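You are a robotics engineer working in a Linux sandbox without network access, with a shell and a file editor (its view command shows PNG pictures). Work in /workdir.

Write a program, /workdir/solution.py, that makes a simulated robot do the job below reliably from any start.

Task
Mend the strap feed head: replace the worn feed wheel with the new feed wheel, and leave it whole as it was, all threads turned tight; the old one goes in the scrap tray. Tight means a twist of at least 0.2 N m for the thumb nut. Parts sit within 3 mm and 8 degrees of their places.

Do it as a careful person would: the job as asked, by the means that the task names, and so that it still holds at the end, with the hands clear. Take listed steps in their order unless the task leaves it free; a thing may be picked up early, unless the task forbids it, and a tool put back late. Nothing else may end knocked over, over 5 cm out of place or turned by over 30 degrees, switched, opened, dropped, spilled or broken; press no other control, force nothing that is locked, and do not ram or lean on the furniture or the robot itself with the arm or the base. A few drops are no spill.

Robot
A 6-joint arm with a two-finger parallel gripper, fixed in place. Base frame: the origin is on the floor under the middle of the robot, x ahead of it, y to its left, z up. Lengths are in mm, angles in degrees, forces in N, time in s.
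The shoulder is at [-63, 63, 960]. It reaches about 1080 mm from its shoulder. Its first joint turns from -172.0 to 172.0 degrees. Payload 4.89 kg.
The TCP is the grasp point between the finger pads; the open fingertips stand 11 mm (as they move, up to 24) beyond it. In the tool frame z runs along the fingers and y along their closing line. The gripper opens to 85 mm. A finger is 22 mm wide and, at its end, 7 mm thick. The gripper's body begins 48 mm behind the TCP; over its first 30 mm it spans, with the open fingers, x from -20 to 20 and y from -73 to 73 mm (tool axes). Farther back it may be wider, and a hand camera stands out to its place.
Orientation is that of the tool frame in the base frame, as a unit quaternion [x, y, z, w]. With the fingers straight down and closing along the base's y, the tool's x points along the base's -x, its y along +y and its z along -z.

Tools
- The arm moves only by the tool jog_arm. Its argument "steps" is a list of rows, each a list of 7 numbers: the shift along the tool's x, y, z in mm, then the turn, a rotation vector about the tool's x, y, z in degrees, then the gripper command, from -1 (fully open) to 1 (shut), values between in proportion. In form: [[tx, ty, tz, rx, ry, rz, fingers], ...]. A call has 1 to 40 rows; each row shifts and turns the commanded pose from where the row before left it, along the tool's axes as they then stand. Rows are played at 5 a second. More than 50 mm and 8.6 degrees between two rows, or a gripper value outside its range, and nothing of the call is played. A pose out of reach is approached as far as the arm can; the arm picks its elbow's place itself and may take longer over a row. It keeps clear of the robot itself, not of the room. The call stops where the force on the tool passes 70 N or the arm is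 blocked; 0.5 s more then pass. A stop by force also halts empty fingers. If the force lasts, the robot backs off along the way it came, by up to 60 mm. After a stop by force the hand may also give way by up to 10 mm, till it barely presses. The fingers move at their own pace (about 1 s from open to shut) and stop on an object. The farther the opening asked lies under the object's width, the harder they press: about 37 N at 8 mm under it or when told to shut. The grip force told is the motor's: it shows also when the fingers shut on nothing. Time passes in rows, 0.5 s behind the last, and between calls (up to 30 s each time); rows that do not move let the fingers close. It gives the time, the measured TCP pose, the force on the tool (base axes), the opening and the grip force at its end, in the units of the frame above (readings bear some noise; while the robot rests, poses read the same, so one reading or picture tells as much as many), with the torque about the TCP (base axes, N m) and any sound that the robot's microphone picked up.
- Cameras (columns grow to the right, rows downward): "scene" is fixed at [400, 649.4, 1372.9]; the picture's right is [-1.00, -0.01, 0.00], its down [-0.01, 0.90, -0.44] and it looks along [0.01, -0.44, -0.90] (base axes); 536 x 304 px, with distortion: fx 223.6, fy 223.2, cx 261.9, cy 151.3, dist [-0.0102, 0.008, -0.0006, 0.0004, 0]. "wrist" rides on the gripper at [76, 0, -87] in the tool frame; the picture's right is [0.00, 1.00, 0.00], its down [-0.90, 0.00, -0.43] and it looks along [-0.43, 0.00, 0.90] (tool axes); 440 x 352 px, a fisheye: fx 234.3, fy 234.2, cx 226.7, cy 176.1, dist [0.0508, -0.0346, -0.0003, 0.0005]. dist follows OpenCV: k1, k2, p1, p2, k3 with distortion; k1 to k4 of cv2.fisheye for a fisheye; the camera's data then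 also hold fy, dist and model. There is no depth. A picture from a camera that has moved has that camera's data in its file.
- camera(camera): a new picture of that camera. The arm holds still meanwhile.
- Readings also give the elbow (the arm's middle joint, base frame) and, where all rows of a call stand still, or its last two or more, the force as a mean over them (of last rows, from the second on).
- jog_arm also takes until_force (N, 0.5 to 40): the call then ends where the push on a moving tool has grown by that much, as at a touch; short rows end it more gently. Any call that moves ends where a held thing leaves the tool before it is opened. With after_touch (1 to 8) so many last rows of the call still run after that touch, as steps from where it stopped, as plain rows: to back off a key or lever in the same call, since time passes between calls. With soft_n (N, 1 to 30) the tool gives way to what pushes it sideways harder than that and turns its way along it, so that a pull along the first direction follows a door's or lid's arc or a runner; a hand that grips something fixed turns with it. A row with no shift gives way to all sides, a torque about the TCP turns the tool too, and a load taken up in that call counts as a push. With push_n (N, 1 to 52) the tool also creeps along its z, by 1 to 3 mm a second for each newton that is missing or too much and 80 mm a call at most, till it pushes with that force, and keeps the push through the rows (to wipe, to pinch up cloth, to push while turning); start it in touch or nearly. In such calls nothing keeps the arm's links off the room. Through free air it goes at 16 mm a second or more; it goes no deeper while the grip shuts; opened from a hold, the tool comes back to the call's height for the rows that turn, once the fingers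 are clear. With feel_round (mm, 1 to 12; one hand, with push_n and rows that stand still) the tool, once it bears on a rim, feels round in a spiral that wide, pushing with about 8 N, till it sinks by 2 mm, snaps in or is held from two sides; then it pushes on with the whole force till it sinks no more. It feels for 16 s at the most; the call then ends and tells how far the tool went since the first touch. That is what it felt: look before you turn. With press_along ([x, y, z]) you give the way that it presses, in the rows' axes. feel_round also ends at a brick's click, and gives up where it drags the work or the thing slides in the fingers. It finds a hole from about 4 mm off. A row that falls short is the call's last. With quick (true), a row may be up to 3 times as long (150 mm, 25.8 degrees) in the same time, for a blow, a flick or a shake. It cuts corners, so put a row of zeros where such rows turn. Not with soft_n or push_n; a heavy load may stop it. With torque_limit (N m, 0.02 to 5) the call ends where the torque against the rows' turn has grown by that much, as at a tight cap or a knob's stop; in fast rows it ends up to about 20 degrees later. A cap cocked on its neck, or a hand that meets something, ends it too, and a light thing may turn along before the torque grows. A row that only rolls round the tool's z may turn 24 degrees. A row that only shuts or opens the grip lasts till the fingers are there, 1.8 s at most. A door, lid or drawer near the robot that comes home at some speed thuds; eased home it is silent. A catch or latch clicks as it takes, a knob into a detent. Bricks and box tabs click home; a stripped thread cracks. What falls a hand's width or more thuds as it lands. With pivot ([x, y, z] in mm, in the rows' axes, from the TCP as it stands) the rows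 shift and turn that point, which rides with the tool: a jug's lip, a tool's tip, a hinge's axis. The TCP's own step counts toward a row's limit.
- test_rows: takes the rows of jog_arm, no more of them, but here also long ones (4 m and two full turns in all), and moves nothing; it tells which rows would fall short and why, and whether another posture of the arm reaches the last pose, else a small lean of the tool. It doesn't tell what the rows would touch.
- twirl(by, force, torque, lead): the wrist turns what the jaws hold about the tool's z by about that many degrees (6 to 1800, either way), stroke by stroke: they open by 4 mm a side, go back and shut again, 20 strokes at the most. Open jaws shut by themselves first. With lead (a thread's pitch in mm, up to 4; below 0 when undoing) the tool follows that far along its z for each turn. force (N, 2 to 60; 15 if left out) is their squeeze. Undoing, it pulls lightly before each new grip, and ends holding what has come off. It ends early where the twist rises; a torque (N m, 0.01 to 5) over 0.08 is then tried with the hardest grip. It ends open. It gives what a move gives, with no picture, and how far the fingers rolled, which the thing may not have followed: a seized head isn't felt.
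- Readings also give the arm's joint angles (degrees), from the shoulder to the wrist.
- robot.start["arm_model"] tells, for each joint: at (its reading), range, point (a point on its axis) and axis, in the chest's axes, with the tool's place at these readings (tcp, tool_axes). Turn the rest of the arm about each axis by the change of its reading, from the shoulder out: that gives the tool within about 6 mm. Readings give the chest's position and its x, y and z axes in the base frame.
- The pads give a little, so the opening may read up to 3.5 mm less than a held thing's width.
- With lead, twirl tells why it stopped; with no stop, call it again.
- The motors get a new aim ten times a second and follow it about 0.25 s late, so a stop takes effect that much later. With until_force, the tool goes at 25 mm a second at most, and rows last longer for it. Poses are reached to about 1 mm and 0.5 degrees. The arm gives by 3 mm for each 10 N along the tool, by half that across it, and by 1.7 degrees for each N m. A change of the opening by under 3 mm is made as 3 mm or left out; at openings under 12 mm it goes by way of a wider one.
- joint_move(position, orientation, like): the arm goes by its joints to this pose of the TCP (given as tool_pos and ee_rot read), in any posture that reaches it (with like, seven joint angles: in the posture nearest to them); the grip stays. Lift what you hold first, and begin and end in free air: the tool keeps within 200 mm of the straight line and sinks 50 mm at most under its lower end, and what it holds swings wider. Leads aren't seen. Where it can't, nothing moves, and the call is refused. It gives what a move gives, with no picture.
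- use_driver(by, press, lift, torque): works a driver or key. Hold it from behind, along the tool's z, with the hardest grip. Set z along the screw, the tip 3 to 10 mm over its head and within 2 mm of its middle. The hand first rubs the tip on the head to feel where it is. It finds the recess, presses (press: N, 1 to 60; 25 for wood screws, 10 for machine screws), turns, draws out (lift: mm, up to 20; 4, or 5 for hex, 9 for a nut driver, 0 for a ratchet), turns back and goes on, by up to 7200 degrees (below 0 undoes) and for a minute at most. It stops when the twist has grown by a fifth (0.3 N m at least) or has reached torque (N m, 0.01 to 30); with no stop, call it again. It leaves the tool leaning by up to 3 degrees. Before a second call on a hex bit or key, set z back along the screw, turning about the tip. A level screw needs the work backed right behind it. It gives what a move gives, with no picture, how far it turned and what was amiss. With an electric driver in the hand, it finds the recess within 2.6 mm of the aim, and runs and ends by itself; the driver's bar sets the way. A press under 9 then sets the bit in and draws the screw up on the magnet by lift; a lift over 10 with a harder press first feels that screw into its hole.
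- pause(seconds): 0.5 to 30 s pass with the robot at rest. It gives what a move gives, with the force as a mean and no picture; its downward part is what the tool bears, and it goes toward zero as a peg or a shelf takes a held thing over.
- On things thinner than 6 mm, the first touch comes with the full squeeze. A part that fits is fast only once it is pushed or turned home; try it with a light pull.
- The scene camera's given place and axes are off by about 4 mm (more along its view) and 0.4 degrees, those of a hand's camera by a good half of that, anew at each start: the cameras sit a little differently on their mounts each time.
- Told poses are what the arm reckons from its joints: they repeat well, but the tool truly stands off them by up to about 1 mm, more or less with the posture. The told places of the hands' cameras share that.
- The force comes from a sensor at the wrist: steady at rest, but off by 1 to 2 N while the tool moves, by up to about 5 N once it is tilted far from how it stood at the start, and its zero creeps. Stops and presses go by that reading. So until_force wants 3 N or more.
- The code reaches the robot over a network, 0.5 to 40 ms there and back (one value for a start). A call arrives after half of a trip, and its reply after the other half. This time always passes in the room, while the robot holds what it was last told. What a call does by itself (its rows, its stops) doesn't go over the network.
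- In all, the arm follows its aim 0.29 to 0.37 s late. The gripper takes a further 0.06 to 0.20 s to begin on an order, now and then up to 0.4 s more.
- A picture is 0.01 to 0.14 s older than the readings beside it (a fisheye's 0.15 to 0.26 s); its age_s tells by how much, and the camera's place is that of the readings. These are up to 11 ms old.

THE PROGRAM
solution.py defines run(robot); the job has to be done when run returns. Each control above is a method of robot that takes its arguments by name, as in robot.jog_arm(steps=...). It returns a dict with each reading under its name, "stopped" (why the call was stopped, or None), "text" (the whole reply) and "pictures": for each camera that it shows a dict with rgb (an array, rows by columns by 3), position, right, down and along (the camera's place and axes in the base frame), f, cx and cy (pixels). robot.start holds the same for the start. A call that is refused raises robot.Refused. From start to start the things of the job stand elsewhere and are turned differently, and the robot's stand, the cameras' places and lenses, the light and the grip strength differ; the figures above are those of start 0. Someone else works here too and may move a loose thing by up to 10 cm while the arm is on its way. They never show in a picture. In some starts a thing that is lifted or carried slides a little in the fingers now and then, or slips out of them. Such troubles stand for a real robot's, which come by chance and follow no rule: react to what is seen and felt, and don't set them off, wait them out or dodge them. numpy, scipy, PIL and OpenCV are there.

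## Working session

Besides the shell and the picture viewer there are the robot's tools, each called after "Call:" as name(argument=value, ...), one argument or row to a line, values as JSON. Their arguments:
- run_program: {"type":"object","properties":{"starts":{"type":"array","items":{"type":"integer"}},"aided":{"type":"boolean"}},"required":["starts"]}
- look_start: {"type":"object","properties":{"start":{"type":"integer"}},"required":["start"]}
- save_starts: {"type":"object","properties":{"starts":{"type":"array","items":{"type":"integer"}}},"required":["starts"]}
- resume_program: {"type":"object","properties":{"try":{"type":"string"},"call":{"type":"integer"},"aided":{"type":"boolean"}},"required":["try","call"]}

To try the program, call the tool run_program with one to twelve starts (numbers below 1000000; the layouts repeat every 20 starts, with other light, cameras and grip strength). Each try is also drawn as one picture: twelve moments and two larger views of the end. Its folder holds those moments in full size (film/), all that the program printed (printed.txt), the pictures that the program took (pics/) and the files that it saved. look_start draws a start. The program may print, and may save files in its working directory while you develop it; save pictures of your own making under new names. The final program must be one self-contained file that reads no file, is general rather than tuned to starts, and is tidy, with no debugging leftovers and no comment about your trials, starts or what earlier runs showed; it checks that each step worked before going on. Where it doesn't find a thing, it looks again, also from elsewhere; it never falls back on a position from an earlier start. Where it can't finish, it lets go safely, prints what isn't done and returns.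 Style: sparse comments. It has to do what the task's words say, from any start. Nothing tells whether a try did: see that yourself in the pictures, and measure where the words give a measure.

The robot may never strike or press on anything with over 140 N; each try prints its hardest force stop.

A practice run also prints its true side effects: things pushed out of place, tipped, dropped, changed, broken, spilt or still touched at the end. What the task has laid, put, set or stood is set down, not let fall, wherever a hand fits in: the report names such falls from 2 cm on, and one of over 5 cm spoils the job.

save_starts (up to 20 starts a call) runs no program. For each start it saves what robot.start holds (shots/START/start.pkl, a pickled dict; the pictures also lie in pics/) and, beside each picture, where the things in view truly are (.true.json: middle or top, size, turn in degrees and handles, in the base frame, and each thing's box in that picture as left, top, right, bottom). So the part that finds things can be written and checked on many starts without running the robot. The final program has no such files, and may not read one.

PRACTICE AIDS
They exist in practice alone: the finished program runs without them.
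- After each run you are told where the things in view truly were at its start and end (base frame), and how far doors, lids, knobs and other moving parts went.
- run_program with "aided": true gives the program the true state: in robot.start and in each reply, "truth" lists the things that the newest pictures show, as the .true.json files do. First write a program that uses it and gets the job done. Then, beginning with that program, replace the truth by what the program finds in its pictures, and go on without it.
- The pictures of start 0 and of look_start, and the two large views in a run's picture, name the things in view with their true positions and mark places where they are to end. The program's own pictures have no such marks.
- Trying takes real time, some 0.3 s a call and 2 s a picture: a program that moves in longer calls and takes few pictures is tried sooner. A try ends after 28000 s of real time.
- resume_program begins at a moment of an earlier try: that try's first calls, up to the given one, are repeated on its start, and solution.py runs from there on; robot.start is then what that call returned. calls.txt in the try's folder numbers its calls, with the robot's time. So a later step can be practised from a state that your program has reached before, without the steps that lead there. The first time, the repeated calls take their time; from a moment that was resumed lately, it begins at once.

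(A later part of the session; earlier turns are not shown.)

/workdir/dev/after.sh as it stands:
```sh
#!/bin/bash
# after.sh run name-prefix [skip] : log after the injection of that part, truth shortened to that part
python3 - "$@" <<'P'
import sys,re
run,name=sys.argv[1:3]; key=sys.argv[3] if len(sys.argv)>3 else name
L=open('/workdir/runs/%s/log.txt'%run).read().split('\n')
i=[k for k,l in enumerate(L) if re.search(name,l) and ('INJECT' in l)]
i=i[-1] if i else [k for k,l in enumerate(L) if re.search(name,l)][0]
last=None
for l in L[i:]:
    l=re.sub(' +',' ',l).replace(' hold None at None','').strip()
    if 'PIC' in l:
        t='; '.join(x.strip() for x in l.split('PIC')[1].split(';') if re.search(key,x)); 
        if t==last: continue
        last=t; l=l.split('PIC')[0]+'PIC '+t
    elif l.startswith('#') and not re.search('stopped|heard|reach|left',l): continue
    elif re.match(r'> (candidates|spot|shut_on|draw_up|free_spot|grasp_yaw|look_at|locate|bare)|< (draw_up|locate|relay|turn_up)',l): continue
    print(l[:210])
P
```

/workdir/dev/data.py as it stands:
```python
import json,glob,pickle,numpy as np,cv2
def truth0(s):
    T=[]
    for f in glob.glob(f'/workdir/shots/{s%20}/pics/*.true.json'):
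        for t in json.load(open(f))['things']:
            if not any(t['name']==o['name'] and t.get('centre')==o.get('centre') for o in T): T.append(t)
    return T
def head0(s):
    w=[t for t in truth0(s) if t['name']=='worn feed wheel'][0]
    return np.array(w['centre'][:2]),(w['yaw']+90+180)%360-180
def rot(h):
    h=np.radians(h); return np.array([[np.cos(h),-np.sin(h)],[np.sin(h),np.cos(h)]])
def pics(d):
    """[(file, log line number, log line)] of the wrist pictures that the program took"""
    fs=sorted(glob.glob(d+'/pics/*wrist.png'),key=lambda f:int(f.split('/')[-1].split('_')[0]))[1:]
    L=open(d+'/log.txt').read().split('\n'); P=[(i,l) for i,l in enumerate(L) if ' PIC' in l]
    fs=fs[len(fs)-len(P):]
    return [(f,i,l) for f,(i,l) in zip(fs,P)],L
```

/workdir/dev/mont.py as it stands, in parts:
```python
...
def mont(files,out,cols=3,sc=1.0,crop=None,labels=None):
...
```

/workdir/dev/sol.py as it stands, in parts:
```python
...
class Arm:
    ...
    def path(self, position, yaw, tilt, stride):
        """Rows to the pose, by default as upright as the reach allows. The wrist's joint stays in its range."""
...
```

Call:
run_program(
  starts=[70,71,72,73,74,75,76,77],
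  aided=true,
)

```text
start 70: the program ran to its end; ended at 793 s after 415 calls; force stops 0; side effects: none; picture: runs/026_start70/film.png
truly, at the start (base frame, mm): feed wheel middle [647.0, 515.0, 750.0], turned 153.0 degrees; guard middle [615.0, 250.0, 816.0], turned -90.0 degrees; thumb nut middle [629.0, 332.0, 817.0], turned -90.0 degrees; thumb nut middle [629.0, 168.0, 817.0], turned -90.0 degrees; worn feed wheel middle [629.0, 250.0, 773.0], turned -90.0 degrees; scrap tray top [709.0, -34.0, 744.0], turned -83.0 degrees
truly, at the end (base frame, mm): feed wheel middle [629.0, 250.0, 773.0], turned 148.0 degrees; guard middle [616.0, 250.0, 816.0], turned -90.0 degrees; shaft cap middle [629.0, 250.0, 791.0], turned -95.0 degrees; thumb nut middle [629.0, 332.0, 817.0], turned 28.0 degrees; thumb nut middle [629.0, 168.0, 817.0], turned 95.0 degrees; worn feed wheel middle [710.0, -34.0, 754.0], turned -83.0 degrees; scrap tray top [709.0, -34.0, 744.0], turned -83.0 degrees; scrap tray middle [709.0, -34.0, 757.0], turned -83.0 degrees
The thumb nut has got away; looking for it.
The feed wheel is replaced and the head is closed.
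t 792.8 calls 415

start 71: the program ran to its end; ended at 33 s after 23 calls; force stops 0; side effects: none; picture: runs/026_start71/film.png
truly, at the start (base frame, mm): feed wheel middle [692.0, -748.0, 750.0], turned -166.0 degrees; guard middle [350.0, -615.0, 816.0], turned 180.0 degrees; shaft cap middle [350.0, -629.0, 791.0], turned 180.0 degrees; thumb nut middle [432.0, -629.0, 817.0], turned -180.0 degrees; thumb nut middle [268.0, -629.0, 817.0], turned -180.0 degrees; worn feed wheel middle [350.0, -629.0, 773.0], turned -180.0 degrees; scrap tray top [61.0, -671.0, 744.0], turned 174.0 degrees
truly, at the end (base frame, mm): feed wheel middle [692.0, -748.0, 750.0], turned -166.0 degrees; guard middle [350.0, -615.0, 816.0], turned 180.0 degrees; shaft cap middle [350.0, -629.0, 791.0], turned 180.0 degrees; thumb nut middle [432.0, -629.0, 817.0], turned -180.0 degrees; thumb nut middle [268.0, -629.0, 817.0], turned -180.0 degrees; worn feed wheel middle [350.0, -629.0, 773.0], turned -180.0 degrees; scrap tray top [61.0, -671.0, 744.0], turned 174.0 degrees; scrap tray middle [61.0, -671.0, 757.0], turned 174.0 degrees
Stopped: the new feed wheel was not found. Not done: find the new wheel and the tray; measure the head; undo the first thumb nut; undo the second thumb nut; take the guard off; pull the shaft cap off; put the worn wheel in the tray; fit the new wheel; press the shaft cap on; put the guard on; screw the first thumb nut tight; screw the second thumb nut tight; check the closed head.
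t 32.8 calls 23

start 72: the program ran to its end; ended at 530 s after 310 calls; force stops 1, the hardest at 70 N; side effects: none; picture: runs/026_start72/film.png
truly, at the start (base frame, mm): feed wheel middle [688.0, 427.0, 750.0], turned 105.0 degrees; guard middle [615.0, 250.0, 816.0], turned -90.0 degrees; thumb nut middle [629.0, 332.0, 817.0], turned -90.0 degrees; thumb nut middle [629.0, 168.0, 817.0], turned -90.0 degrees; worn feed wheel middle [629.0, 250.0, 773.0], turned -90.0 degrees; scrap tray top [602.0, -56.0, 744.0], turned -88.0 degrees
truly, at the end (base frame, mm): feed wheel middle [688.0, 427.0, 750.0], turned 105.0 degrees; guard middle [462.0, 234.0, 752.0], turned -88.0 degrees; shaft cap middle [492.0, 397.0, 748.0], turned -60.0 degrees; thumb nut middle [595.0, 444.0, 748.0], turned -95.0 degrees; thumb nut middle [511.0, 69.0, 748.0], turned -116.0 degrees; worn feed wheel middle [770.0, 291.0, 750.0], turned -140.0 degrees; scrap tray top [602.0, -56.0, 744.0], turned -88.0 degrees; leaflet middle [932.0, 297.0, 873.0], turned -94.0 degrees
The guard has got away; looking for it.
The worn feed wheel has got away; looking for it.
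Stopped: the arm was stopped on its way: stopped in row 3: the force on the tool passed its limit at 70 N (the readings are from after the stop); the commanded pose is now the measured one. Not done: put the worn wheel in the tray; fit the new wheel; press the shaft cap on; put the guard on; screw the first thumb nut tight; screw the second thumb nut tight; check the closed head.
t 529.8 calls 310

start 73: the program ran to its end; ended at 688 s after 367 calls; force stops 0; side effects: none; picture: runs/026_start73/film.png
truly, at the start (base frame, mm): feed wheel middle [791.0, -295.0, 750.0], turned -14.0 degrees; guard middle [612.0, -400.0, 816.0], turned -135.0 degrees; shaft cap middle [622.0, -409.0, 791.0], turned -135.0 degrees; thumb nut middle [680.0, -351.0, 817.0], turned -135.0 degrees; thumb nut middle [564.0, -467.0, 817.0], turned -135.0 degrees; worn feed wheel middle [622.0, -409.0, 773.0], turned -135.0 degrees; scrap tray top [434.0, -615.0, 744.0], turned -160.0 degrees; scrap tray middle [434.0, -615.0, 757.0], turned -160.0 degrees
truly, at the end (base frame, mm): feed wheel middle [791.0, -295.0, 750.0], turned -14.0 degrees; guard middle [480.0, -311.0, 752.0], turned -135.0 degrees; shaft cap middle [612.0, -219.0, 748.0], turned -128.0 degrees; thumb nut middle [713.0, -227.0, 748.0], turned 39.0 degrees; thumb nut middle [414.0, -466.0, 748.0], turned -163.0 degrees; worn feed wheel middle [594.0, -446.0, 780.0], turned -8.0 degrees; scrap tray top [434.0, -615.0, 744.0], turned -160.0 degrees; leaflet middle [733.0, -670.0, 873.0], turned -139.0 degrees; scrap tray middle [434.0, -615.0, 757.0], turned -160.0 degrees
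The thumb nut has got away; looking for it.
The guard has got away; looking for it.
The shaft cap has got away; looking for it.
The worn feed wheel has got away; looking for it.
Stopped: the worn feed wheel could not be picked up. Not done: put the worn wheel in the tray; fit the new wheel; press the shaft cap on; put the guard on; screw the first thumb nut tight; screw the second thumb nut tight; check the closed head.
t 687.6 calls 367

start 74: the program ran to its end; ended at 882 s after 457 calls; force stops 0; side effects: none; picture: runs/026_start74/film.png
truly, at the start (base frame, mm): feed wheel middle [783.0, -200.0, 750.0], turned -97.0 degrees; guard middle [647.0, -364.0, 816.0], turned -135.0 degrees; shaft cap middle [657.0, -374.0, 791.0], turned -135.0 degrees; thumb nut middle [715.0, -316.0, 817.0], turned -135.0 degrees; thumb nut middle [599.0, -432.0, 817.0], turned -135.0 degrees; worn feed wheel middle [657.0, -374.0, 773.0], turned -135.0 degrees; scrap tray top [394.0, -439.0, 744.0], turned -121.0 degrees; scrap tray middle [394.0, -439.0, 757.0], turned -121.0 degrees
truly, at the end (base frame, mm): feed wheel middle [657.0, -374.0, 773.0], turned -133.0 degrees; guard middle [648.0, -364.0, 816.0], turned -135.0 degrees; shaft cap middle [657.0, -374.0, 791.0], turned -151.0 degrees; thumb nut middle [715.0, -316.0, 817.0], turned -112.0 degrees; thumb nut middle [599.0, -432.0, 817.0], turned -31.0 degrees; worn feed wheel middle [395.0, -440.0, 754.0], turned -120.0 degrees; scrap tray top [394.0, -439.0, 744.0], turned -121.0 degrees; scrap tray middle [394.0, -439.0, 757.0], turned -121.0 degrees
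The thumb nut has got away; looking for it.
The shaft cap has got away; looking for it.
The shaft cap has got away; looking for it.
The thumb nut has got away; looking for it.
The thumb nut has got away; looking for it.
The feed wheel is replaced and the head is closed.
t 881.6 calls 457

start 75: the program ran to its end; ended at 845 s after 438 calls; force stops 0; side effects: none; picture: runs/026_start75/film.png
truly, at the start (base frame, mm): feed wheel middle [623.0, 441.0, 750.0], turned 114.0 degrees; guard middle [615.0, 250.0, 816.0], turned -90.0 degrees; shaft cap middle [629.0, 250.0, 791.0], turned -90.0 degrees; thumb nut middle [629.0, 332.0, 817.0], turned -90.0 degrees; thumb nut middle [629.0, 168.0, 817.0], turned -90.0 degrees; worn feed wheel middle [629.0, 250.0, 773.0], turned -90.0 degrees; scrap tray top [630.0, -25.0, 744.0], turned -60.0 degrees
truly, at the end (base frame, mm): feed wheel middle [629.0, 250.0, 773.0], turned -146.0 degrees; guard middle [616.0, 250.0, 816.0], turned -90.0 degrees; thumb nut middle [629.0, 332.0, 817.0], turned -107.0 degrees; thumb nut middle [629.0, 168.0, 817.0], turned 29.0 degrees; worn feed wheel middle [630.0, -26.0, 754.0], turned -60.0 degrees; scrap tray top [630.0, -25.0, 744.0], turned -60.0 degrees; scrap tray middle [630.0, -25.0, 757.0], turned -60.0 degrees
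The thumb nut has got away; looking for it.
The shaft cap has got away; looking for it.
The new feed wheel has got away; looking for it.
The thumb nut has got away; looking for it.
The feed wheel is replaced and the head is closed.
t 844.6 calls 438

start 76: the program ran to its end; ended at 832 s after 438 calls; force stops 0; side effects: none; picture: runs/026_start76/film.png
truly, at the start (base frame, mm): feed wheel middle [548.0, 360.0, 750.0], turned 91.0 degrees; guard middle [615.0, 150.0, 816.0], turned -90.0 degrees; thumb nut middle [629.0, 232.0, 817.0], turned -90.0 degrees; thumb nut middle [629.0, 68.0, 817.0], turned -90.0 degrees; worn feed wheel middle [629.0, 150.0, 773.0], turned -90.0 degrees; scrap tray top [642.0, -167.0, 744.0], turned -85.0 degrees; scrap tray middle [642.0, -167.0, 757.0], turned -85.0 degrees
truly, at the end (base frame, mm): feed wheel middle [629.0, 150.0, 773.0], turned 93.0 degrees; guard middle [616.0, 150.0, 816.0], turned -90.0 degrees; thumb nut middle [629.0, 232.0, 817.0], turned 133.0 degrees; thumb nut middle [629.0, 68.0, 817.0], turned 43.0 degrees; worn feed wheel middle [642.0, -167.0, 754.0], turned -81.0 degrees; scrap tray top [642.0, -167.0, 744.0], turned -85.0 degrees; scrap tray middle [642.0, -167.0, 757.0], turned -85.0 degrees
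The thumb nut has got away; looking for it.
The worn feed wheel has got away; looking for it.
The new feed wheel has got away; looking for it.
The feed wheel is replaced and the head is closed.
t 832.0 calls 438

start 77: the program ran to its end; ended at 534 s after 300 calls; force stops 0; side effects: none; picture: runs/026_start77/film.png
truly, at the start (base frame, mm): feed wheel middle [420.0, 242.0, 750.0], turned 51.0 degrees; guard middle [615.0, 200.0, 816.0], turned -90.0 degrees; shaft cap middle [629.0, 200.0, 791.0], turned -90.0 degrees; thumb nut middle [629.0, 282.0, 817.0], turned -90.0 degrees; thumb nut middle [629.0, 118.0, 817.0], turned -90.0 degrees; worn feed wheel middle [629.0, 200.0, 773.0], turned -90.0 degrees; scrap tray top [514.0, -34.0, 744.0], turned -115.0 degrees
truly, at the end (base frame, mm): feed wheel middle [420.0, 242.0, 750.0], turned 51.0 degrees; guard middle [463.0, 407.0, 752.0], turned -90.0 degrees; shaft cap middle [494.0, 188.0, 748.0], turned -83.0 degrees; thumb nut middle [611.0, 396.0, 748.0], turned -94.0 degrees; thumb nut middle [486.0, 120.0, 748.0], turned -106.0 degrees; worn feed wheel middle [637.0, 155.0, 770.0], turned -116.0 degrees; scrap tray top [514.0, -34.0, 744.0], turned -115.0 degrees; leaflet middle [881.0, 239.0, 873.0], turned -94.0 degrees; scrap tray middle [514.0, -34.0, 757.0], turned -115.0 degrees
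The worn feed wheel has got away; looking for it.
Stopped: the worn feed wheel could not be picked up. Not done: put the worn wheel in the tray; fit the new wheel; press the shaft cap on; put the guard on; screw the first thumb nut tight; screw the second thumb nut tight; check the closed head.
t 533.6 calls 300
```

```bash
cd /workdir; python3 dev/summ.py 'runs/026*' | cut -c1-420
```

```text
70 g45 |th u7 |th u7 DROP[ -12 -112 880] thud exT180:0.55 relay exT90:0.39 relay exT0:0.51 |gu |sh |wo |ne |sh nogrip exT0:0.49 feel |gu |th 7s T26 T1 |th feel 7s T10 T21
71 g- 
72 g40 |th u7 |th u7 |gu DROP[-58 -0 879] exT0:0.19 |sh |wo DROP[ -3 -41 880 ] exF0:0.07 exF exF0:0.11 exF exF exF0:-0.04 exF exF0:0.11 exF0:-0.06 exF
73 g48 |th u7 DROP[ 0 81 875] exT0:0.48 |th u7 |gu DROP[-46 0 880 ] exT0:0.21 h(0.4,2.7) |sh DROP[ -0 -0 861] exT0:0.33 seated |wo DROP[ 2 -52 880] exT0:0.29 nogrip relay exT0:0.28 relay exT0:0.29 relay exT0:0.30 relay exT0:0.29 relay exT0:0.29 relay exT0:0.30 relay exT0:0.30 relay exT0:0.30 relay
74 g38 |th u7 DROP[ -0 81 870] exT0:0.48 |th u7 |gu |sh DROP[-73 55 880 ] thud exT0:0.53 |wo |ne |sh DROP[ 0 0 860] exT0:0.24 seated |gu exT0:0.28 |th SLIP@879 exT0:0.42 SLIP@879 thud exT0:0.41 7s T0 T0 |th 7s T0 T19
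75 g44 |th u7 DROP[-11 93 880] exT0:0.47 |th u7 |gu |sh DROP[ -0 0 876] exT0:0.41 seated |wo |ne SLIP@879 exT0:0.42 |sh feel |gu |th DROP[ 0 81 872] exT0:0.54 8s T9 T0 |th feel 7s T8 T0
76 g37 |th u7 SLIP@880 thud exT180:0.49 relay exT90:0.35 relay exT0:0.46 |th u7 |gu |sh |wo DROP[ -0 0 858] exT0:0.26 seated |ne SLIP@879 exT0:0.38 |sh feel |gu |th 7s T0 T0 |th 7s T20 T0
77 g46 |th u7 |th u7 |gu |sh |wo DROP[-15 -33 880] exT0:0.25 relay exT0:0.24 relay exT0:0.24 relay exT0:0.24 relay exT0:0.24 relay exT0:0.24 relay exT0:0.24 relay exT0:0.25 relay exT0:0.24 relay exT0:0.25 relay
```

```bash
cd /workdir; cat > dev/short.sh <<'E'
#!/bin/bash
/workdir/dev/after.sh "$1" "$2" "${3:-$2}" 2>/dev/null | grep -vE '^(< candidates|> (reach_down|relay_grip|examine|back_on)|< (back_on|grasp_yaw))' | cut -c1-170 | head -n ${4:-16}
E
chmod +x dev/short.sh; dev/short.sh 026_start73 worn worn 20; echo; dev/short.sh 026_start77 worn worn 10; echo; grep -B12 'passed its limit' runs/026_start72/log.txt | grep -v PIC | sed 's/  */ /g' | cut -c1-150 | tail -n 6; python3 - <<'E'
import sys; sys.path.insert(0,'/workdir/dev')
from data import *; from mont import mont
F=[]
for r,ks in (('026_start73',(1,2,3)),('026_start77',(1,2,3)),('026_start72',(0,-1))):
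    P,L=pics('/workdir/runs/'+r); k=[i for i,l in enumerate(L) if 'INJECT worn' in l][0]
    Q=[f for f,i,l in P if i>k]; F+=[Q[j] for j in ks]
mont(F,'/workdir/dev/a.png',4,0.85)
E
```

```text
INJECT worn feed wheel 0.19 [ 2.59 -52.82 880.12]
> pick_up <worn feed wheel [ 586.4 -449.2 740. -51.69] t0 upset>
#227 PIC worn fe [594.0, -446.0, 780.0] y-8.0 t158
fit_kind 3 ([ 596.31 -448.62 768.56 17.81] 0 0.29)
< examine True
> grip_upright <worn feed wheel [ 596.31 -448.62 768.56 17.81] t0> -20.96
< reach_down True
fit_kind 1 ([ 590.04 -443.98 768.56 23.25] 0 0.06)
< spot None
< grip_upright False
fit_kind 1 ([ 596.67 -449.42 768.56 15. ] 0 0.16)
< spot [ 596.67 -449.42 768.56 15. ]
> relay <worn feed wheel [ 596.67 -449.42 768.56 15. ] t0> <grip y-31 l0 t0 a-7>
#246 t484 n18 dz68.6 rz-0 {'until_force': 6} p [602.2, -453.5, 806.2] F [-0.1, -0.9, 1.7] Mz 0.01 gap 76.4 0 j -20 stopped in row 17: the force on the tool changed by as 
< reach_down False
fit_kind 3 ([ 596.44 -448.7 768.94 23.44] 0 0.28)
< examine True
> relay <worn feed wheel [ 596.44 -448.7 768.94 23.44] t0> <grip y-206 l0 t0 a7>
#261 t509 n18 dz68.2 rz0 {'until_force': 6} p [602.4, -451.9, 807.1] F [-0.2, -1.5, 2.3] Mz 0.0 gap 76.0 0 j 155 stopped in row 17: the force on the tool changed by as mu
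< reach_down False

INJECT worn feed wheel 0.14 [-15.55 -33.59 880.17]
> pick_up <worn feed wheel [614. 167.1 740. 3.37] t0 upset>
#152 PIC worn fe [637.0, 155.0, 770.0] y-116.0 t180
fit_kind 3 ([637.2 155.27 759.5 -22.5 ] 0 0.25)
< examine True
> relay <worn feed wheel [637.2 155.27 759.5 -22.5 ] t0> <grip y17 l0 t0 a-7>
#164 t320 n20 dz77.5 rz0 {'until_force': 6} p [643.1, 157.1, 807.4] F [0.1, -0.3, 1.7] Mz 0.03 gap 76.3 0 j -15 stopped in row 16: the force on the tool changed by as muc
< reach_down False
fit_kind 3 ([636.97 155.18 759.5 -22.5 ] 0 0.24)
< examine True

 #305 t521 n7 dz-0.1 rz-110 p [653.4, -51.3, 814.4] F [-0.6, -0.1, 0.7] Mz -0.01 gap 85.2 0 j -110 
 < examine False hold None at None
 > examine <worn feed wheel [625.6 208.7 740. 7.34] t0 upset> [848.1 485.2 740. 0. ]
 #307 t523 n3 dz-65.1 rz0 p [653.3, -51.1, 880.0] F [-0.6, 0.3, 0.7] Mz -0.01 gap 85.2 0 j -110 
 #308 t527 n19 dz9.2 rz179 p [833.2, 479.5, 878.7] F [-0.9, -0.1, 0.9] Mz 0.01 gap 85.2 0 j 110 
 #309 t528 n3 dz79.6 rz0 p [833.2, 479.7, 827.2] F [-0.6, -0.1, 1.0] Mz -0.01 gap 85.2 0 j 110 stopped in row 3: the force on the tool passed its limi
```

View /workdir/dev/a.png

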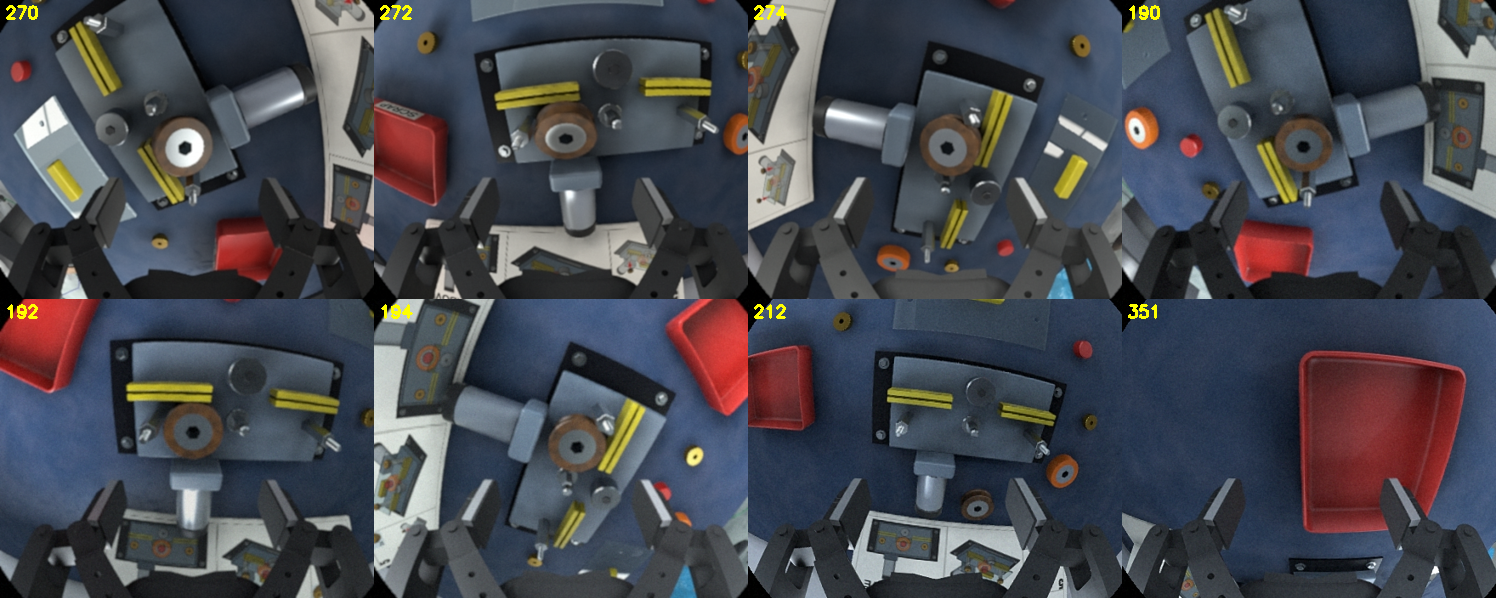

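```bash
cd /workdir; ls; ls dev; wc -l dev/s1_vision.py dev/s2_arm.py dev/s3_job.py; cat dev/build.sh; cat dev/s1_vision.py
```

```text
__pycache__
dev
pics
runs
shots
solution.py
start0
a.png
after.sh
b.png
base.py
build.sh
cam.py
data.py
dbg.py
e1.py
e10.py
e2.py
e3.py
e4.py
e5.py
e6.py
e7.py
e8.py
e9.py
ed.py
h.py
inj.py
lg.sh
m_scene0.png
m_scene1.png
m_wrist0.png
m_wrist1.png
mkh.py
mont.py
s0.png
s1_vision.py
s2_arm.py
s3_job.py
short.sh
slips.py
sol.py
summ.py
t1.py
t10.py
t11.py
t12.py
t13.py
t2.py
t3.py
t4.py
t5.py
t6.py
t7.py
t8.py
t9.py
v1
v2
vis.py
  347 dev/s1_vision.py
  166 dev/s2_arm.py
  794 dev/s3_job.py
 1307 total
#!/bin/bash
cd /workdir
cat dev/s1_vision.py dev/s2_arm.py dev/s3_job.py > dev/sol.py
if [ "$1" = final ]; then cp dev/sol.py solution.py; else
 (cat dev/sol.py; echo "_QUIET=('on_head','stud','bare','explains','obstacles','grasp_gap','held_pose','tool_pose','steps','guard_yaw','view_from','carry_over','set_head','swing_to','let_go','support','levels','box','room','colour_test','lookouts','approachable','within_reach','highest_near','seat','resembles')"; cat dev/dbg.py $1) > solution.py; fi
python3 -m py_compile solution.py && wc -l dev/sol.py
"""Replace the worn feed wheel of the strap feed head.

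A part's pose is (x, y, z, yaw) of the middle of its underside, in mm and degrees.
The head's frame has its origin on the shaft, x towards the motor and y along the two studs.
"""
import contextlib
import itertools
import math
from dataclasses import dataclass

import cv2
import numpy as np
from scipy.optimize import least_squares
from scipy.spatial.transform import Rotation

TABLE = 740.0
TRAVEL = 880.0
SURVEY = 1080.0

WHEEL_SEAT = TABLE + 23.0
CAP_SEAT = TABLE + 43.0
GUARD_SEAT = TABLE + 64.0
NUT_SEAT = TABLE + 69.0
TRAY_FLOOR = 4.0
STUD_Y = 82.0
HANDLE_X = -14.0
THREAD_PITCH = 1.0
TIGHTENING, LEAST_TIGHTENING = 0.33, 0.26  # N m; a weak grip slips before the first
TOP, BOTTOM = 1, -1


class Trouble(Exception):
    """A step cannot be finished."""


class Cramped(Trouble):
    """The fingers cannot get round a part."""


class Lost(Exception):
    """A part is not in the fingers, or not on the seat, where it should be."""


def wrap(angle, period=360.0):
    return (angle + period / 2) % period - period / 2


def turned(xy, yaw):
    c, s = math.cos(math.radians(yaw)), math.sin(math.radians(yaw))
    return np.asarray(xy, float) @ np.array([[c, s], [-s, c]])


def distance(a, b):
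    return math.hypot(a[0] - b[0], a[1] - b[1])


def box_distance(points, pose, half):
    """Distance in the plane from a box's edge, negative inside."""
    beyond = abs(turned(points[..., :2] - pose[:2], -pose[3])) - np.array(half)
    return np.linalg.norm(np.maximum(beyond, 0), axis=-1) + np.minimum(beyond.max(axis=-1), 0)


# ---------------------------------------------------------------- shapes

def edges(points, normals, z, weight, face, marking):
    """Rows of (point, direction of the edge, normals of the two faces that meet in it, weight)."""
    flat = (0, 0, face)
    return np.array([[x, y, z, -ny, nx, 0, *(flat if marking else (nx, ny, 0)), *flat, weight / len(points)]
                     for (x, y), (nx, ny) in zip(points, normals)])


def circle(radius, z, weight, face=TOP, marking=False, at=(0.0, 0.0), count=36):
    angles = np.linspace(0, 2 * np.pi, count, endpoint=False)
    normals = np.c_[np.cos(angles), np.sin(angles)]
    return edges(at + radius * normals, normals, z, weight, face, marking)


def polygon(corners, z, weight, face=TOP, count=7):
    sides = np.roll(corners, -1, axis=0) - corners
    points = corners[:, None] + np.linspace(0.18, 0.82, count)[:, None] * sides[:, None]
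    normals = turned(sides, -90) / np.linalg.norm(sides, axis=1, keepdims=True)
    return edges(points.reshape(-1, 2), normals.repeat(count, axis=0), z, weight, face, False)


def shifted(outline, offset):
    return np.c_[outline[:, :3] + offset, outline[:, 3:]]


def rectangle(half_x, half_y):
    return np.array([[1, 1], [-1, 1], [-1, -1], [1, -1]]) * (half_x, half_y)


@dataclass(frozen=True, eq=False)
class Kind:
    half: tuple          # half length and width of the footprint
    height: float
    symmetry: float      # turn after which it looks the same, 0 if round
    hues: tuple
    patch: tuple         # coloured area: half length, half width, radius left out in the middle
    outline: np.ndarray
    width: float = 0.0   # between the pads
    grip: float = 0.0    # height of the TCP over its underside when held
    waist: float = 0.0   # height of the middle of the gripped sides
    tilts: tuple = (0,)  # at which it can come to rest
    shiny: bool = False

    @property
    def yaw_span(self):
        """How far to search round a rough yaw: a blob gives it only for the oblong parts."""
        return 10 if self.symmetry == 180 else self.symmetry / 2

    def lying(self, tilt):
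        """The outline with the top tilted towards x and the waist over the origin, and the waist's height."""
        if not tilt:
            return self.outline, self.waist
        vectors = shifted(self.outline, (0, 0, -self.waist))[:, :12].reshape(-1, 3)
        vectors = Rotation.from_rotvec([0, math.radians(tilt), 0]).apply(vectors).reshape(-1, 12)
        height = -vectors[:, 2].min()
        return shifted(np.c_[vectors, self.outline[:, 12]], (0, 0, height)), height


HEXAGON = np.array([turned((7.2, 0), 60 * k) for k in range(6)])
CAP_BORE = circle(4.0, 0, 0.4, BOTTOM, True, count=24)

NUT = Kind((13, 13), 15.3, 0, (26, 62), (12, 12, 4), width=26, grip=28.5, waist=10.4, tilts=(0, 44, 90, 180), shiny=True,
           outline=np.vstack([circle(12.6, 15.3, 0.45), circle(3.3, 15.3, 0.4, TOP, True, count=24),
                              circle(12.6, 5.5, 0.45, BOTTOM), circle(7.3, 0, 0.25, BOTTOM, True, count=24),
                              circle(3.3, 0, 0.4, BOTTOM, True, count=24)]))
CAP = Kind((13, 13), 16.5, 0, (-20, 12), (12, 12, 0), width=26, grip=26.0, waist=8.0, tilts=(0, 90, 180),
           outline=np.vstack([circle(12.6, 16, 0.7), circle(12.8, 0, 0.7, BOTTOM), CAP_BORE]))
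WHEEL = Kind((28, 28), 20, 60, (11, 36), (27, 27, 20), width=56, grip=24.0, waist=10.0,
             outline=np.vstack([circle(27.7, 20, 0.25), circle(18, 20.4, 0.3), polygon(HEXAGON, 20.4, 0.4, count=5),
                                circle(27.7, 0, 0.1, BOTTOM)]))
GUARD = Kind((54, 100), 25, 180, (42, 72), (8, 27, 0), width=18, grip=32.0, waist=15.0,
             outline=np.vstack([polygon(rectangle(9, 28), 23.5, 0.6), polygon(rectangle(9, 28), 5, 0.3, BOTTOM),
                                polygon(rectangle(54, 100), 5, 0.25),
                                *(circle(4.0, 5, 0.15, at=(-HANDLE_X, y), count=18) for y in (STUD_Y, -STUD_Y))]))
TRAY = Kind((75, 60), 35, 180, (-20, 12), (70, 55, 30),
            outline=np.vstack([polygon(rectangle(75, 60), 34, 0.8), polygon(rectangle(73, 58), 0, 0.4, BOTTOM)]))

# The closed head as seen from above: the guard with a thumb nut over each hole.
HEAD_OUTLINE = np.vstack([GUARD.outline] + [shifted(NUT.outline, (-HANDLE_X, y, NUT_SEAT - GUARD_SEAT))
                                            for y in (STUD_Y, -STUD_Y)])


# ---------------------------------------------------------------- vision

class View:
    """A picture with its camera's position and axes (right, down, along)."""

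    def __init__(self, picture, position=None, axes=None):
        self.picture = picture
        self.rgb = cv2.GaussianBlur(np.float32(picture['rgb']) / 255, (0, 0), 0.6)
        self.position = np.array(picture['position'] if position is None else position, float)
        self.axes = np.array([picture[k] for k in ('right', 'down', 'along')] if axes is None else axes, float)

    def corrected(self, error):
        """The view with the camera shifted (mm) and turned (degrees) along its own axes."""
        turn = Rotation.from_rotvec(np.radians(error[3:])).as_matrix()
        return View(self.picture, self.position + error[:3] @ self.axes, turn @ self.axes)

    def relative_to(self, origin, rotation):
        matrix = rotation.as_matrix()
        return View(self.picture, (self.position - origin) @ matrix, self.axes @ matrix)

    def pixels(self, points):
        x, y, z = np.moveaxis((points - self.position) @ self.axes.T, -1, 0)
        k = self.picture['dist']
        radius = np.hypot(x, y) + 1e-9
        if self.picture['model'] == 'fisheye':
            t = np.arctan2(radius, z)
            scale = t * np.polyval([k[3], k[2], k[1], k[0], 1], t * t) / radius
        else:
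            t = np.minimum(radius / np.maximum(z, 1e-6), 2.0)
            scale = t * np.polyval([k[4], k[1], k[0], 1], t * t) / radius
        return (np.float32(self.picture['f'] * scale * x + self.picture['cx']),
                np.float32(self.picture['fy'] * scale * y + self.picture['cy']))

    def colours(self, points):
        """Colours at a 2-D array of points, and which of these lie in the picture."""
        u, v = self.pixels(points)
        inside = (u >= 0) & (v >= 0) & (u <= self.rgb.shape[1] - 1) & (v <= self.rgb.shape[0] - 1)
        return np.vstack([cv2.remap(self.rgb, u[k:k + 30000], v[k:k + 30000], cv2.INTER_LINEAR)
                          for k in range(0, len(u), 30000)]), inside

    def sees_top(self, point, pose, half, top):
        """Whether the ray to the point meets the top of a box."""
        ray = point - self.position
        return box_distance(self.position + ray * (top - self.position[2]) / ray[2], pose, half) < 2

    def pixel_size(self, point):
        return float(np.linalg.norm(self.position - point[:3]) / self.picture['f'])


def level_grid(centre, half, step, z):
    ticks = np.arange(-half, half + step / 2, step)
    x, y = np.meshgrid(centre[0] + ticks, centre[1] + ticks)
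    return np.dstack([x, y, np.full_like(x, z)])


def tinted(rgb, kind):
    hue, saturation, value = cv2.split(cv2.cvtColor(rgb, cv2.COLOR_RGB2HSV))
    return (wrap(hue) > kind.hues[0]) & (wrap(hue) < kind.hues[1]) & (saturation > 0.22) & (value > 0.1)


def coloured(rgb, kind):
    """Which pixels have the kind's colour or, on a shiny kind, may be its glare."""
    red, green, blue = np.moveaxis(rgb, -1, 0)
    pale = (np.maximum(red, green) > 0.8) & (red >= 0.97 * blue) & (green >= 0.85 * red)
    return tinted(rgb, kind) | (kind.shiny & (pale | (rgb.min(axis=-1) > 0.8)))


def patch_filter(kind, yaw, step):
    """Positive over the kind's coloured area and negative in a band around it."""
    half_x, half_y, hole = kind.patch
    reach = step * math.ceil((math.hypot(half_x, half_y) + 16) / step)
    x, y = np.moveaxis(turned(level_grid((0, 0), reach, step, 0)[..., :2], -yaw), -1, 0)
    radius = np.hypot(x, y)
    beyond = radius - half_x if half_x == half_y else np.maximum(abs(x) - half_x, abs(y) - half_y)
    area, band = (beyond <= 0) & (radius >= hole), (beyond > 7) & (beyond < 15)
    return np.float32(area / area.sum() - band / band.sum())


def blobs(views, kind, centre, half, z, least=0.5, colour_test=coloured):
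    """Rough poses with scores, best first, of things of the kind's colour and size standing at height z."""
    step = max(2.0, min(kind.patch[:2]) / 10, half / 300)
    grid = level_grid(centre, half, step, z + 0.75 * kind.height)
    seen = [view.colours(grid) for view in views]
    mask = np.float32(np.mean([colour_test(rgb, kind) & inside for rgb, inside in seen], axis=0))
    yaws = np.arange(0, 180, 12.0) if kind.symmetry == 180 else np.zeros(1)
    maps = np.array([cv2.filter2D(mask, -1, patch_filter(kind, yaw, step), borderType=cv2.BORDER_CONSTANT)
                     for yaw in yaws])
    score, found = maps.max(axis=0), []
    while score.max() > least and len(found) < 8:
        row, column = np.unravel_index(score.argmax(), score.shape)
        pose = np.array([*grid[row, column, :2], z, yaws[maps[:, row, column].argmax()]])
        found.append((pose, float(score[row, column])))
        score[np.linalg.norm(grid[..., :2] - pose[:2], axis=-1) < 1.6 * min(kind.patch[:2]) + step] = 0
    return found


def contrast(view, outline, poses):
    """How much more than a plain surface the picture shows the outline's edges, for each of the poses."""
    turns = Rotation.from_rotvec(np.radians(poses[:, 3:]) * (0, 0, 1)).as_matrix().transpose(0, 2, 1)
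    points, along, side, face = (outline[:, k:k + 3] @ turns for k in (0, 3, 6, 9))
    points = points + poses[:, None, :3]
    rays = view.position - points
    visible = ((rays * side).sum(axis=-1) > 0) | ((rays * face).sum(axis=-1) > 0)
    across = np.cross(along, rays)
    across *= 1.2 * view.pixel_size(poses[0]) / np.linalg.norm(across, axis=-1, keepdims=True)
    (outer, outer_seen), (inner, inner_seen) = view.colours(points + across), view.colours(points - across)
    steps = np.sqrt(np.linalg.norm(outer - inner, axis=-1)) - 0.2
    return (steps * (visible & outer_seen & inner_seen)) @ outline[:, 12]


def fit(views, outline, pose, span):
    """The pose within +-span that fits the pictures best, and its score."""
    best, span = np.array(pose, float), np.array(span, float)
    pixel = min(view.pixel_size(best) for view in views)
    lever = np.hypot(outline[:, 0], outline[:, 1]).max()
    step = 1.6 * pixel * np.array([1, 1, 1.5, min(8.0, math.degrees(1 / lever) * 3)])
    for _ in range(4):
        ticks = [np.linspace(-s, s, 2 * min(12, math.ceil(s / d)) + 1) for s, d in zip(span, step)]
        poses = best + np.stack(np.meshgrid(*ticks), axis=-1).reshape(-1, 4)
        scores = np.mean([contrast(view, outline, poses) for view in views], axis=0)
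        best = poses[scores.argmax()]
        span = np.array([t[1] - t[0] if len(t) > 1 else 0.0 for t in ticks])
        step = np.maximum(span / 2, 1e-6)
    return best, float(scores.max())


def placed(points, pose):
    return np.c_[turned(points[:, :2], pose[3]), points[:, 2]] + pose[:3]


def overlap(view, kind, outline, pose):
    """Intersection over union of the outline's silhouette and the pixels round it that have the kind's colour."""
    hull = cv2.convexHull(np.int32(np.round(16 * np.column_stack(view.pixels(placed(outline, pose))))))
    silhouette = cv2.fillConvexPoly(np.zeros(view.rgb.shape[:2], np.uint8), hull, 1, shift=4)
    near = cv2.dilate(silhouette, np.ones((21, 21), np.uint8))
    colour = near & cv2.morphologyEx(np.uint8(coloured(view.rgb, kind)), cv2.MORPH_CLOSE, np.ones((5, 5), np.uint8))
    return (silhouette & colour).sum() / max((silhouette | colour).sum(), 1)


def bore_darkness(view, outline, pose):
    """How much darker than the face round it the cap's bore shows; 0 if that face is turned away."""
    rim = placed(outline[-len(CAP_BORE):], pose)
    middle = rim.mean(axis=0)
    ray = view.position - middle
    if ray @ placed(outline[-1:, 9:12], pose * (0, 0, 0, 1))[0] < 0.25 * np.linalg.norm(ray):
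        return 0.0
    bore, face = view.colours(middle + np.multiply.outer((0.5, 2.0), rim - middle))[0].mean(axis=(1, 2)) + 0.01
    return min(math.log(face / bore), 0.5)


def fit_kind(views, kind, rough, slack, depth, tilts, last_yaw):
    """(pose, tilt, score) that fits best. The guard's two ends look much alike, so its last yaw counts too."""
    results = []
    for tilt in tilts:
        outline, askew = kind.lying(tilt)[0], 0 < tilt < 180
        span = (slack, slack, depth, 30 if askew else kind.yaw_span)
        for turn in range(0, 360, 60 if askew else 180 if kind is GUARD else 360):
            pose, score = fit(views, outline, rough + (0, 0, 0, turn), span)
            if len(tilts) > 1:
                score += np.mean([overlap(view, kind, outline, pose) for view in views]) - 0.75 - 0.06 * (tilt == 180)
                if kind is CAP:
                    score += 0.5 * np.mean([bore_darkness(view, outline, pose) for view in views])
            results.append((pose, tilt, score - 0.02 * (kind is GUARD and abs(wrap(pose[3] - last_yaw)) > 90)))
    return max(results, key=lambda result: result[2])


def share(view, kind, points, colour_test=coloured):
    """How many of the points show the kind's colour."""
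    rgb, inside = view.colours(points[None])
    return float((colour_test(rgb, kind) & inside).mean())


def find_head(view, centre):
    """Pose of the guard on the closed head, or None."""
    fits = [fit([view], HEAD_OUTLINE, pose + (0, 0, 0, flip), (8, 10, 0, 9))
            for pose, _ in blobs([view], GUARD, centre, 450, GUARD_SEAT, 0.4)[:4] for flip in (0, 180)]
    nut_tops = [circle(8, NUT_SEAT + NUT.height - GUARD_SEAT, 1, at=(-HANDLE_X, y)) for y in (STUD_Y, -STUD_Y)]
    for pose, _ in sorted(fits, key=lambda result: -result[1]):
        tops = [placed(top, pose) for top in nut_tops]
        if all(share(view, NUT, top) > 0.6 for top in tops) and any(share(view, NUT, top, tinted) > 0.7 for top in tops):
            return pose
    return None


def calibrate(sightings, guard):
    """Error of the wrist camera's mount and the guard's pose, from views of the two nuts."""
    def misses(values):
        turn = Rotation.from_rotvec(np.radians(values[3:6])).as_matrix()
        rows = [values[:3] / 2.5, values[3:6] / 0.25]
        for view, side, nut in sightings:
            top = nut[:3] + (0, 0, NUT.height)
            ray = view.axes @ (top - view.position) @ turn @ view.axes
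            origin = view.position + values[:3] @ view.axes
            seen = origin + ray * (top[2] - origin[2]) / ray[2]
            expected = values[6:8] + turned((-HANDLE_X, side * STUD_Y), values[8])
            rows.append((seen[:2] - expected) / (0.6 * view.pixel_size(top)))
        return np.concatenate(rows)

    result = least_squares(misses, [0, 0, 0, 0, 0, 0, guard[0], guard[1], guard[3]], loss='soft_l1')
    result = least_squares(misses, result.x, loss='cauchy')
    pose = np.array([*result.x[6:8], GUARD_SEAT, result.x[8]])
    return result.x[:6], pose, float(np.median(abs(result.fun[6:])))
```

```bash
cd /workdir; cat dev/s2_arm.py
```

```text
# ---------------------------------------------------------------- arm

DOWN = Rotation.from_quat([0, 1, 0, 0])
UPRIGHT = np.zeros(3)
STILL = np.zeros(6)
GIVE = np.array([0.15, 0.15, 0.3])  # mm for each N along the tool's axes
OPEN = 85.0


def bearing(xy):
    """Heading of the arm's plane, and the distance in it, with the tool over this point."""
    x, y = xy[0] - 60.0, xy[1]
    radius = math.sqrt(max(x * x + y * y - 134.0 ** 2, 1.0))
    return math.degrees(math.atan2(y, x) - math.atan2(134.0, radius)), radius


def lean_needed(position):
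    """Degrees by which the tool has to point outwards to reach the position."""
    radius = bearing(position)[1]
    for lean in range(50):
        c, s = math.cos(math.radians(lean)), math.sin(math.radians(lean))
        if math.hypot(radius - 242 * s - 100 * c, position[2] - 960 + 242 * c - 100 * s) < 803:
            return float(lean)
    raise Trouble('a place is out of reach')


def leaning(angle, towards):
    """The tilt, as a rotation vector, at which the fingers point towards a heading."""
    return np.array([*turned((0, -angle), towards), 0])


def hand_frame(yaw, tilt):
    """Axes of the hand: x away from its camera, y along the closing line, z up the fingers."""
    return Rotation.from_rotvec(np.radians(tilt)) * Rotation.from_rotvec([0, 0, math.radians(yaw)])


def rolls(angle, sink=0.0, most=24.0):
    """Rows that roll the tool clockwise (seen from above) and lower it."""
    count = max(1, math.ceil(abs(angle) / most))
    return [np.array([0, 0, sink, 0, 0, angle]) / count] * count


class Arm:
    """Moves the tool in the base frame. The rows are relative, so it keeps track of the commanded pose."""

    def __init__(self, robot):
        self.robot, self.reading = robot, robot.start
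        self.asked_gap = min(self.gap, OPEN)
        self.held_width = None
        camera = View(robot.start['pictures']['wrist'])
        self.camera_mount = camera.axes @ (camera.position - self.position)
        self.camera_error = np.zeros(6)
        self.resync()

    @property
    def position(self):
        return np.array(self.reading['tool_pos'], float)

    @property
    def rotation(self):
        return Rotation.from_quat(self.reading['ee_rot'])

    @property
    def force(self):
        return np.array(self.reading['ft_force'], float)

    @property
    def gap(self):
        return self.reading['finger_gap']

    @property
    def spin(self):
        return self.reading['joint angles'][-1]

    def resync(self):
        self.aim_rotation = self.rotation
        self.aim = self.position - self.rotation.apply(GIVE * self.rotation.inv().apply(self.force))
        self.samples = 1

    def attitude(self, rotation=None):
        """Yaw, unwrapped by the wrist's joint, and tilt from the vertical."""
        rotation = self.aim_rotation if rotation is None else rotation
        axis = np.cross([0, 0, -1], rotation.apply([0, 0, 1]))
        tilt = np.degrees(axis / np.sinc(math.asin(min(np.linalg.norm(axis), 1.0)) / math.pi))
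        level = Rotation.from_rotvec(np.radians(-tilt)) * rotation * DOWN.inv()
        rough = self.reading['joint angles'][0] - self.spin
        return rough + wrap(math.degrees(level.as_rotvec()[2]) - rough), tilt

    def jog(self, rows, gap=None, **options):
        """Plays rows of (shift, turn); true if the call was stopped."""
        self.asked_gap = self.asked_gap if gap is None else gap
        fingers = float(np.clip(1 - 2 * self.asked_gap / OPEN, -1, 1))
        for first in range(0, len(rows), 40):
            steps = [[*map(float, row), fingers] for row in rows[first:first + 40]]
            self.reading = self.robot.jog_arm(steps=steps, **options)
            for step in steps:
                self.aim = self.aim + self.aim_rotation.apply(step[:3])
                self.aim_rotation = self.aim_rotation * Rotation.from_rotvec(np.radians(step[3:6]))
            stopped = bool(self.reading['stopped']) or 'out of reach' in self.reading['text']
            if stopped or {'push_n', 'pivot'} & set(options) or np.linalg.norm(self.aim - self.position) > 8:
                self.resync()
            if self.held_width and self.gap < self.held_width - 6:
                self.held_width = None
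                raise Lost()
            if stopped:
                return True
        return False

    def set_gap(self, gap):
        self.jog([STILL], gap)

    def twirl(self, angle, torque):
        """Screws in what is between the fingers and opens them; true if the twist rose to the torque."""
        self.held_width = None
        self.reading = self.robot.twirl(by=angle, force=20, torque=torque, lead=THREAD_PITCH)
        self.asked_gap = self.gap
        self.resync()
        return 'rose to the torque' in self.reading['text']

    def path(self, position, yaw, tilt, stride):
        """Rows to the pose, by default as upright as the reach allows. The wrist's joint stays in its range."""
        position = np.array(position, float)
        heading = bearing(position)[0]
        yaw_now, tilt_now = self.attitude()
        yaw = yaw_now if yaw is None else heading - np.clip(wrap(heading - yaw), -172, 172)
        tilt = leaning(lean_needed(position), heading) if tilt is None else tilt
        count = max(1, math.ceil(np.linalg.norm(position - self.aim) / stride),
                    math.ceil(np.linalg.norm(tilt - tilt_now) / 4))
        spare = 8 * count - np.linalg.norm(tilt - tilt_now)
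        start_yaw = yaw - np.clip(yaw - yaw_now, -spare, spare)
        rows = rolls(yaw_now - start_yaw) if abs(start_yaw - yaw_now) > 1e-6 else []
        turns = [hand_frame(start_yaw + t * (yaw - start_yaw), tilt_now + t * (tilt - tilt_now)) * DOWN
                 for t in np.linspace(0, 1, count + 1)]
        return rows + [np.r_[a.inv().apply((position - self.aim) / count), np.degrees((a.inv() * b).as_rotvec())]
                       for a, b in zip(turns, turns[1:])]

    def move(self, position, yaw=None, tilt=None, gap=None, exact=False):
        """Through free air; at the end the arm stands still."""
        for _ in range(3):
            if self.jog(self.path(position, yaw, tilt, 25 if self.held_width else 40) + [STILL], gap):
                raise Trouble('the arm was stopped on its way: %s' % (self.reading['stopped'] or 'out of reach'))
            self.samples = min(self.samples + 1, 4)
            self.aim = self.aim + (self.position - self.aim) / self.samples
            self.aim_rotation = self.aim_rotation * Rotation.from_rotvec(
                (self.aim_rotation.inv() * self.rotation).as_rotvec() / self.samples)
            if not exact or np.linalg.norm(self.position - position) < 0.9:
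                return

    def feel(self, position, force, stride=2.0, yaw=None, tilt=UPRIGHT):
        """Moves until the push has grown by force; true if it touched."""
        return self.jog(self.path(position, yaw, tilt, stride), until_force=force)

    def lower(self, z, force, stride=2.0, tilt=UPRIGHT):
        return self.feel([*self.aim[:2], z], force, stride, tilt=tilt)

    def rise(self, z=TRAVEL):
        if self.aim[2] < z - 1:
            target, tilt = [*self.aim[:2], z], self.attitude()[1]
            self.move(target, tilt=tilt if np.linalg.norm(tilt) > 2 + lean_needed(target) else None)

    def look(self):
        view = View(self.robot.camera(camera='wrist')['pictures']['wrist'])
        view.position = self.position + self.camera_mount @ view.axes
        return view.corrected(self.camera_error)
```

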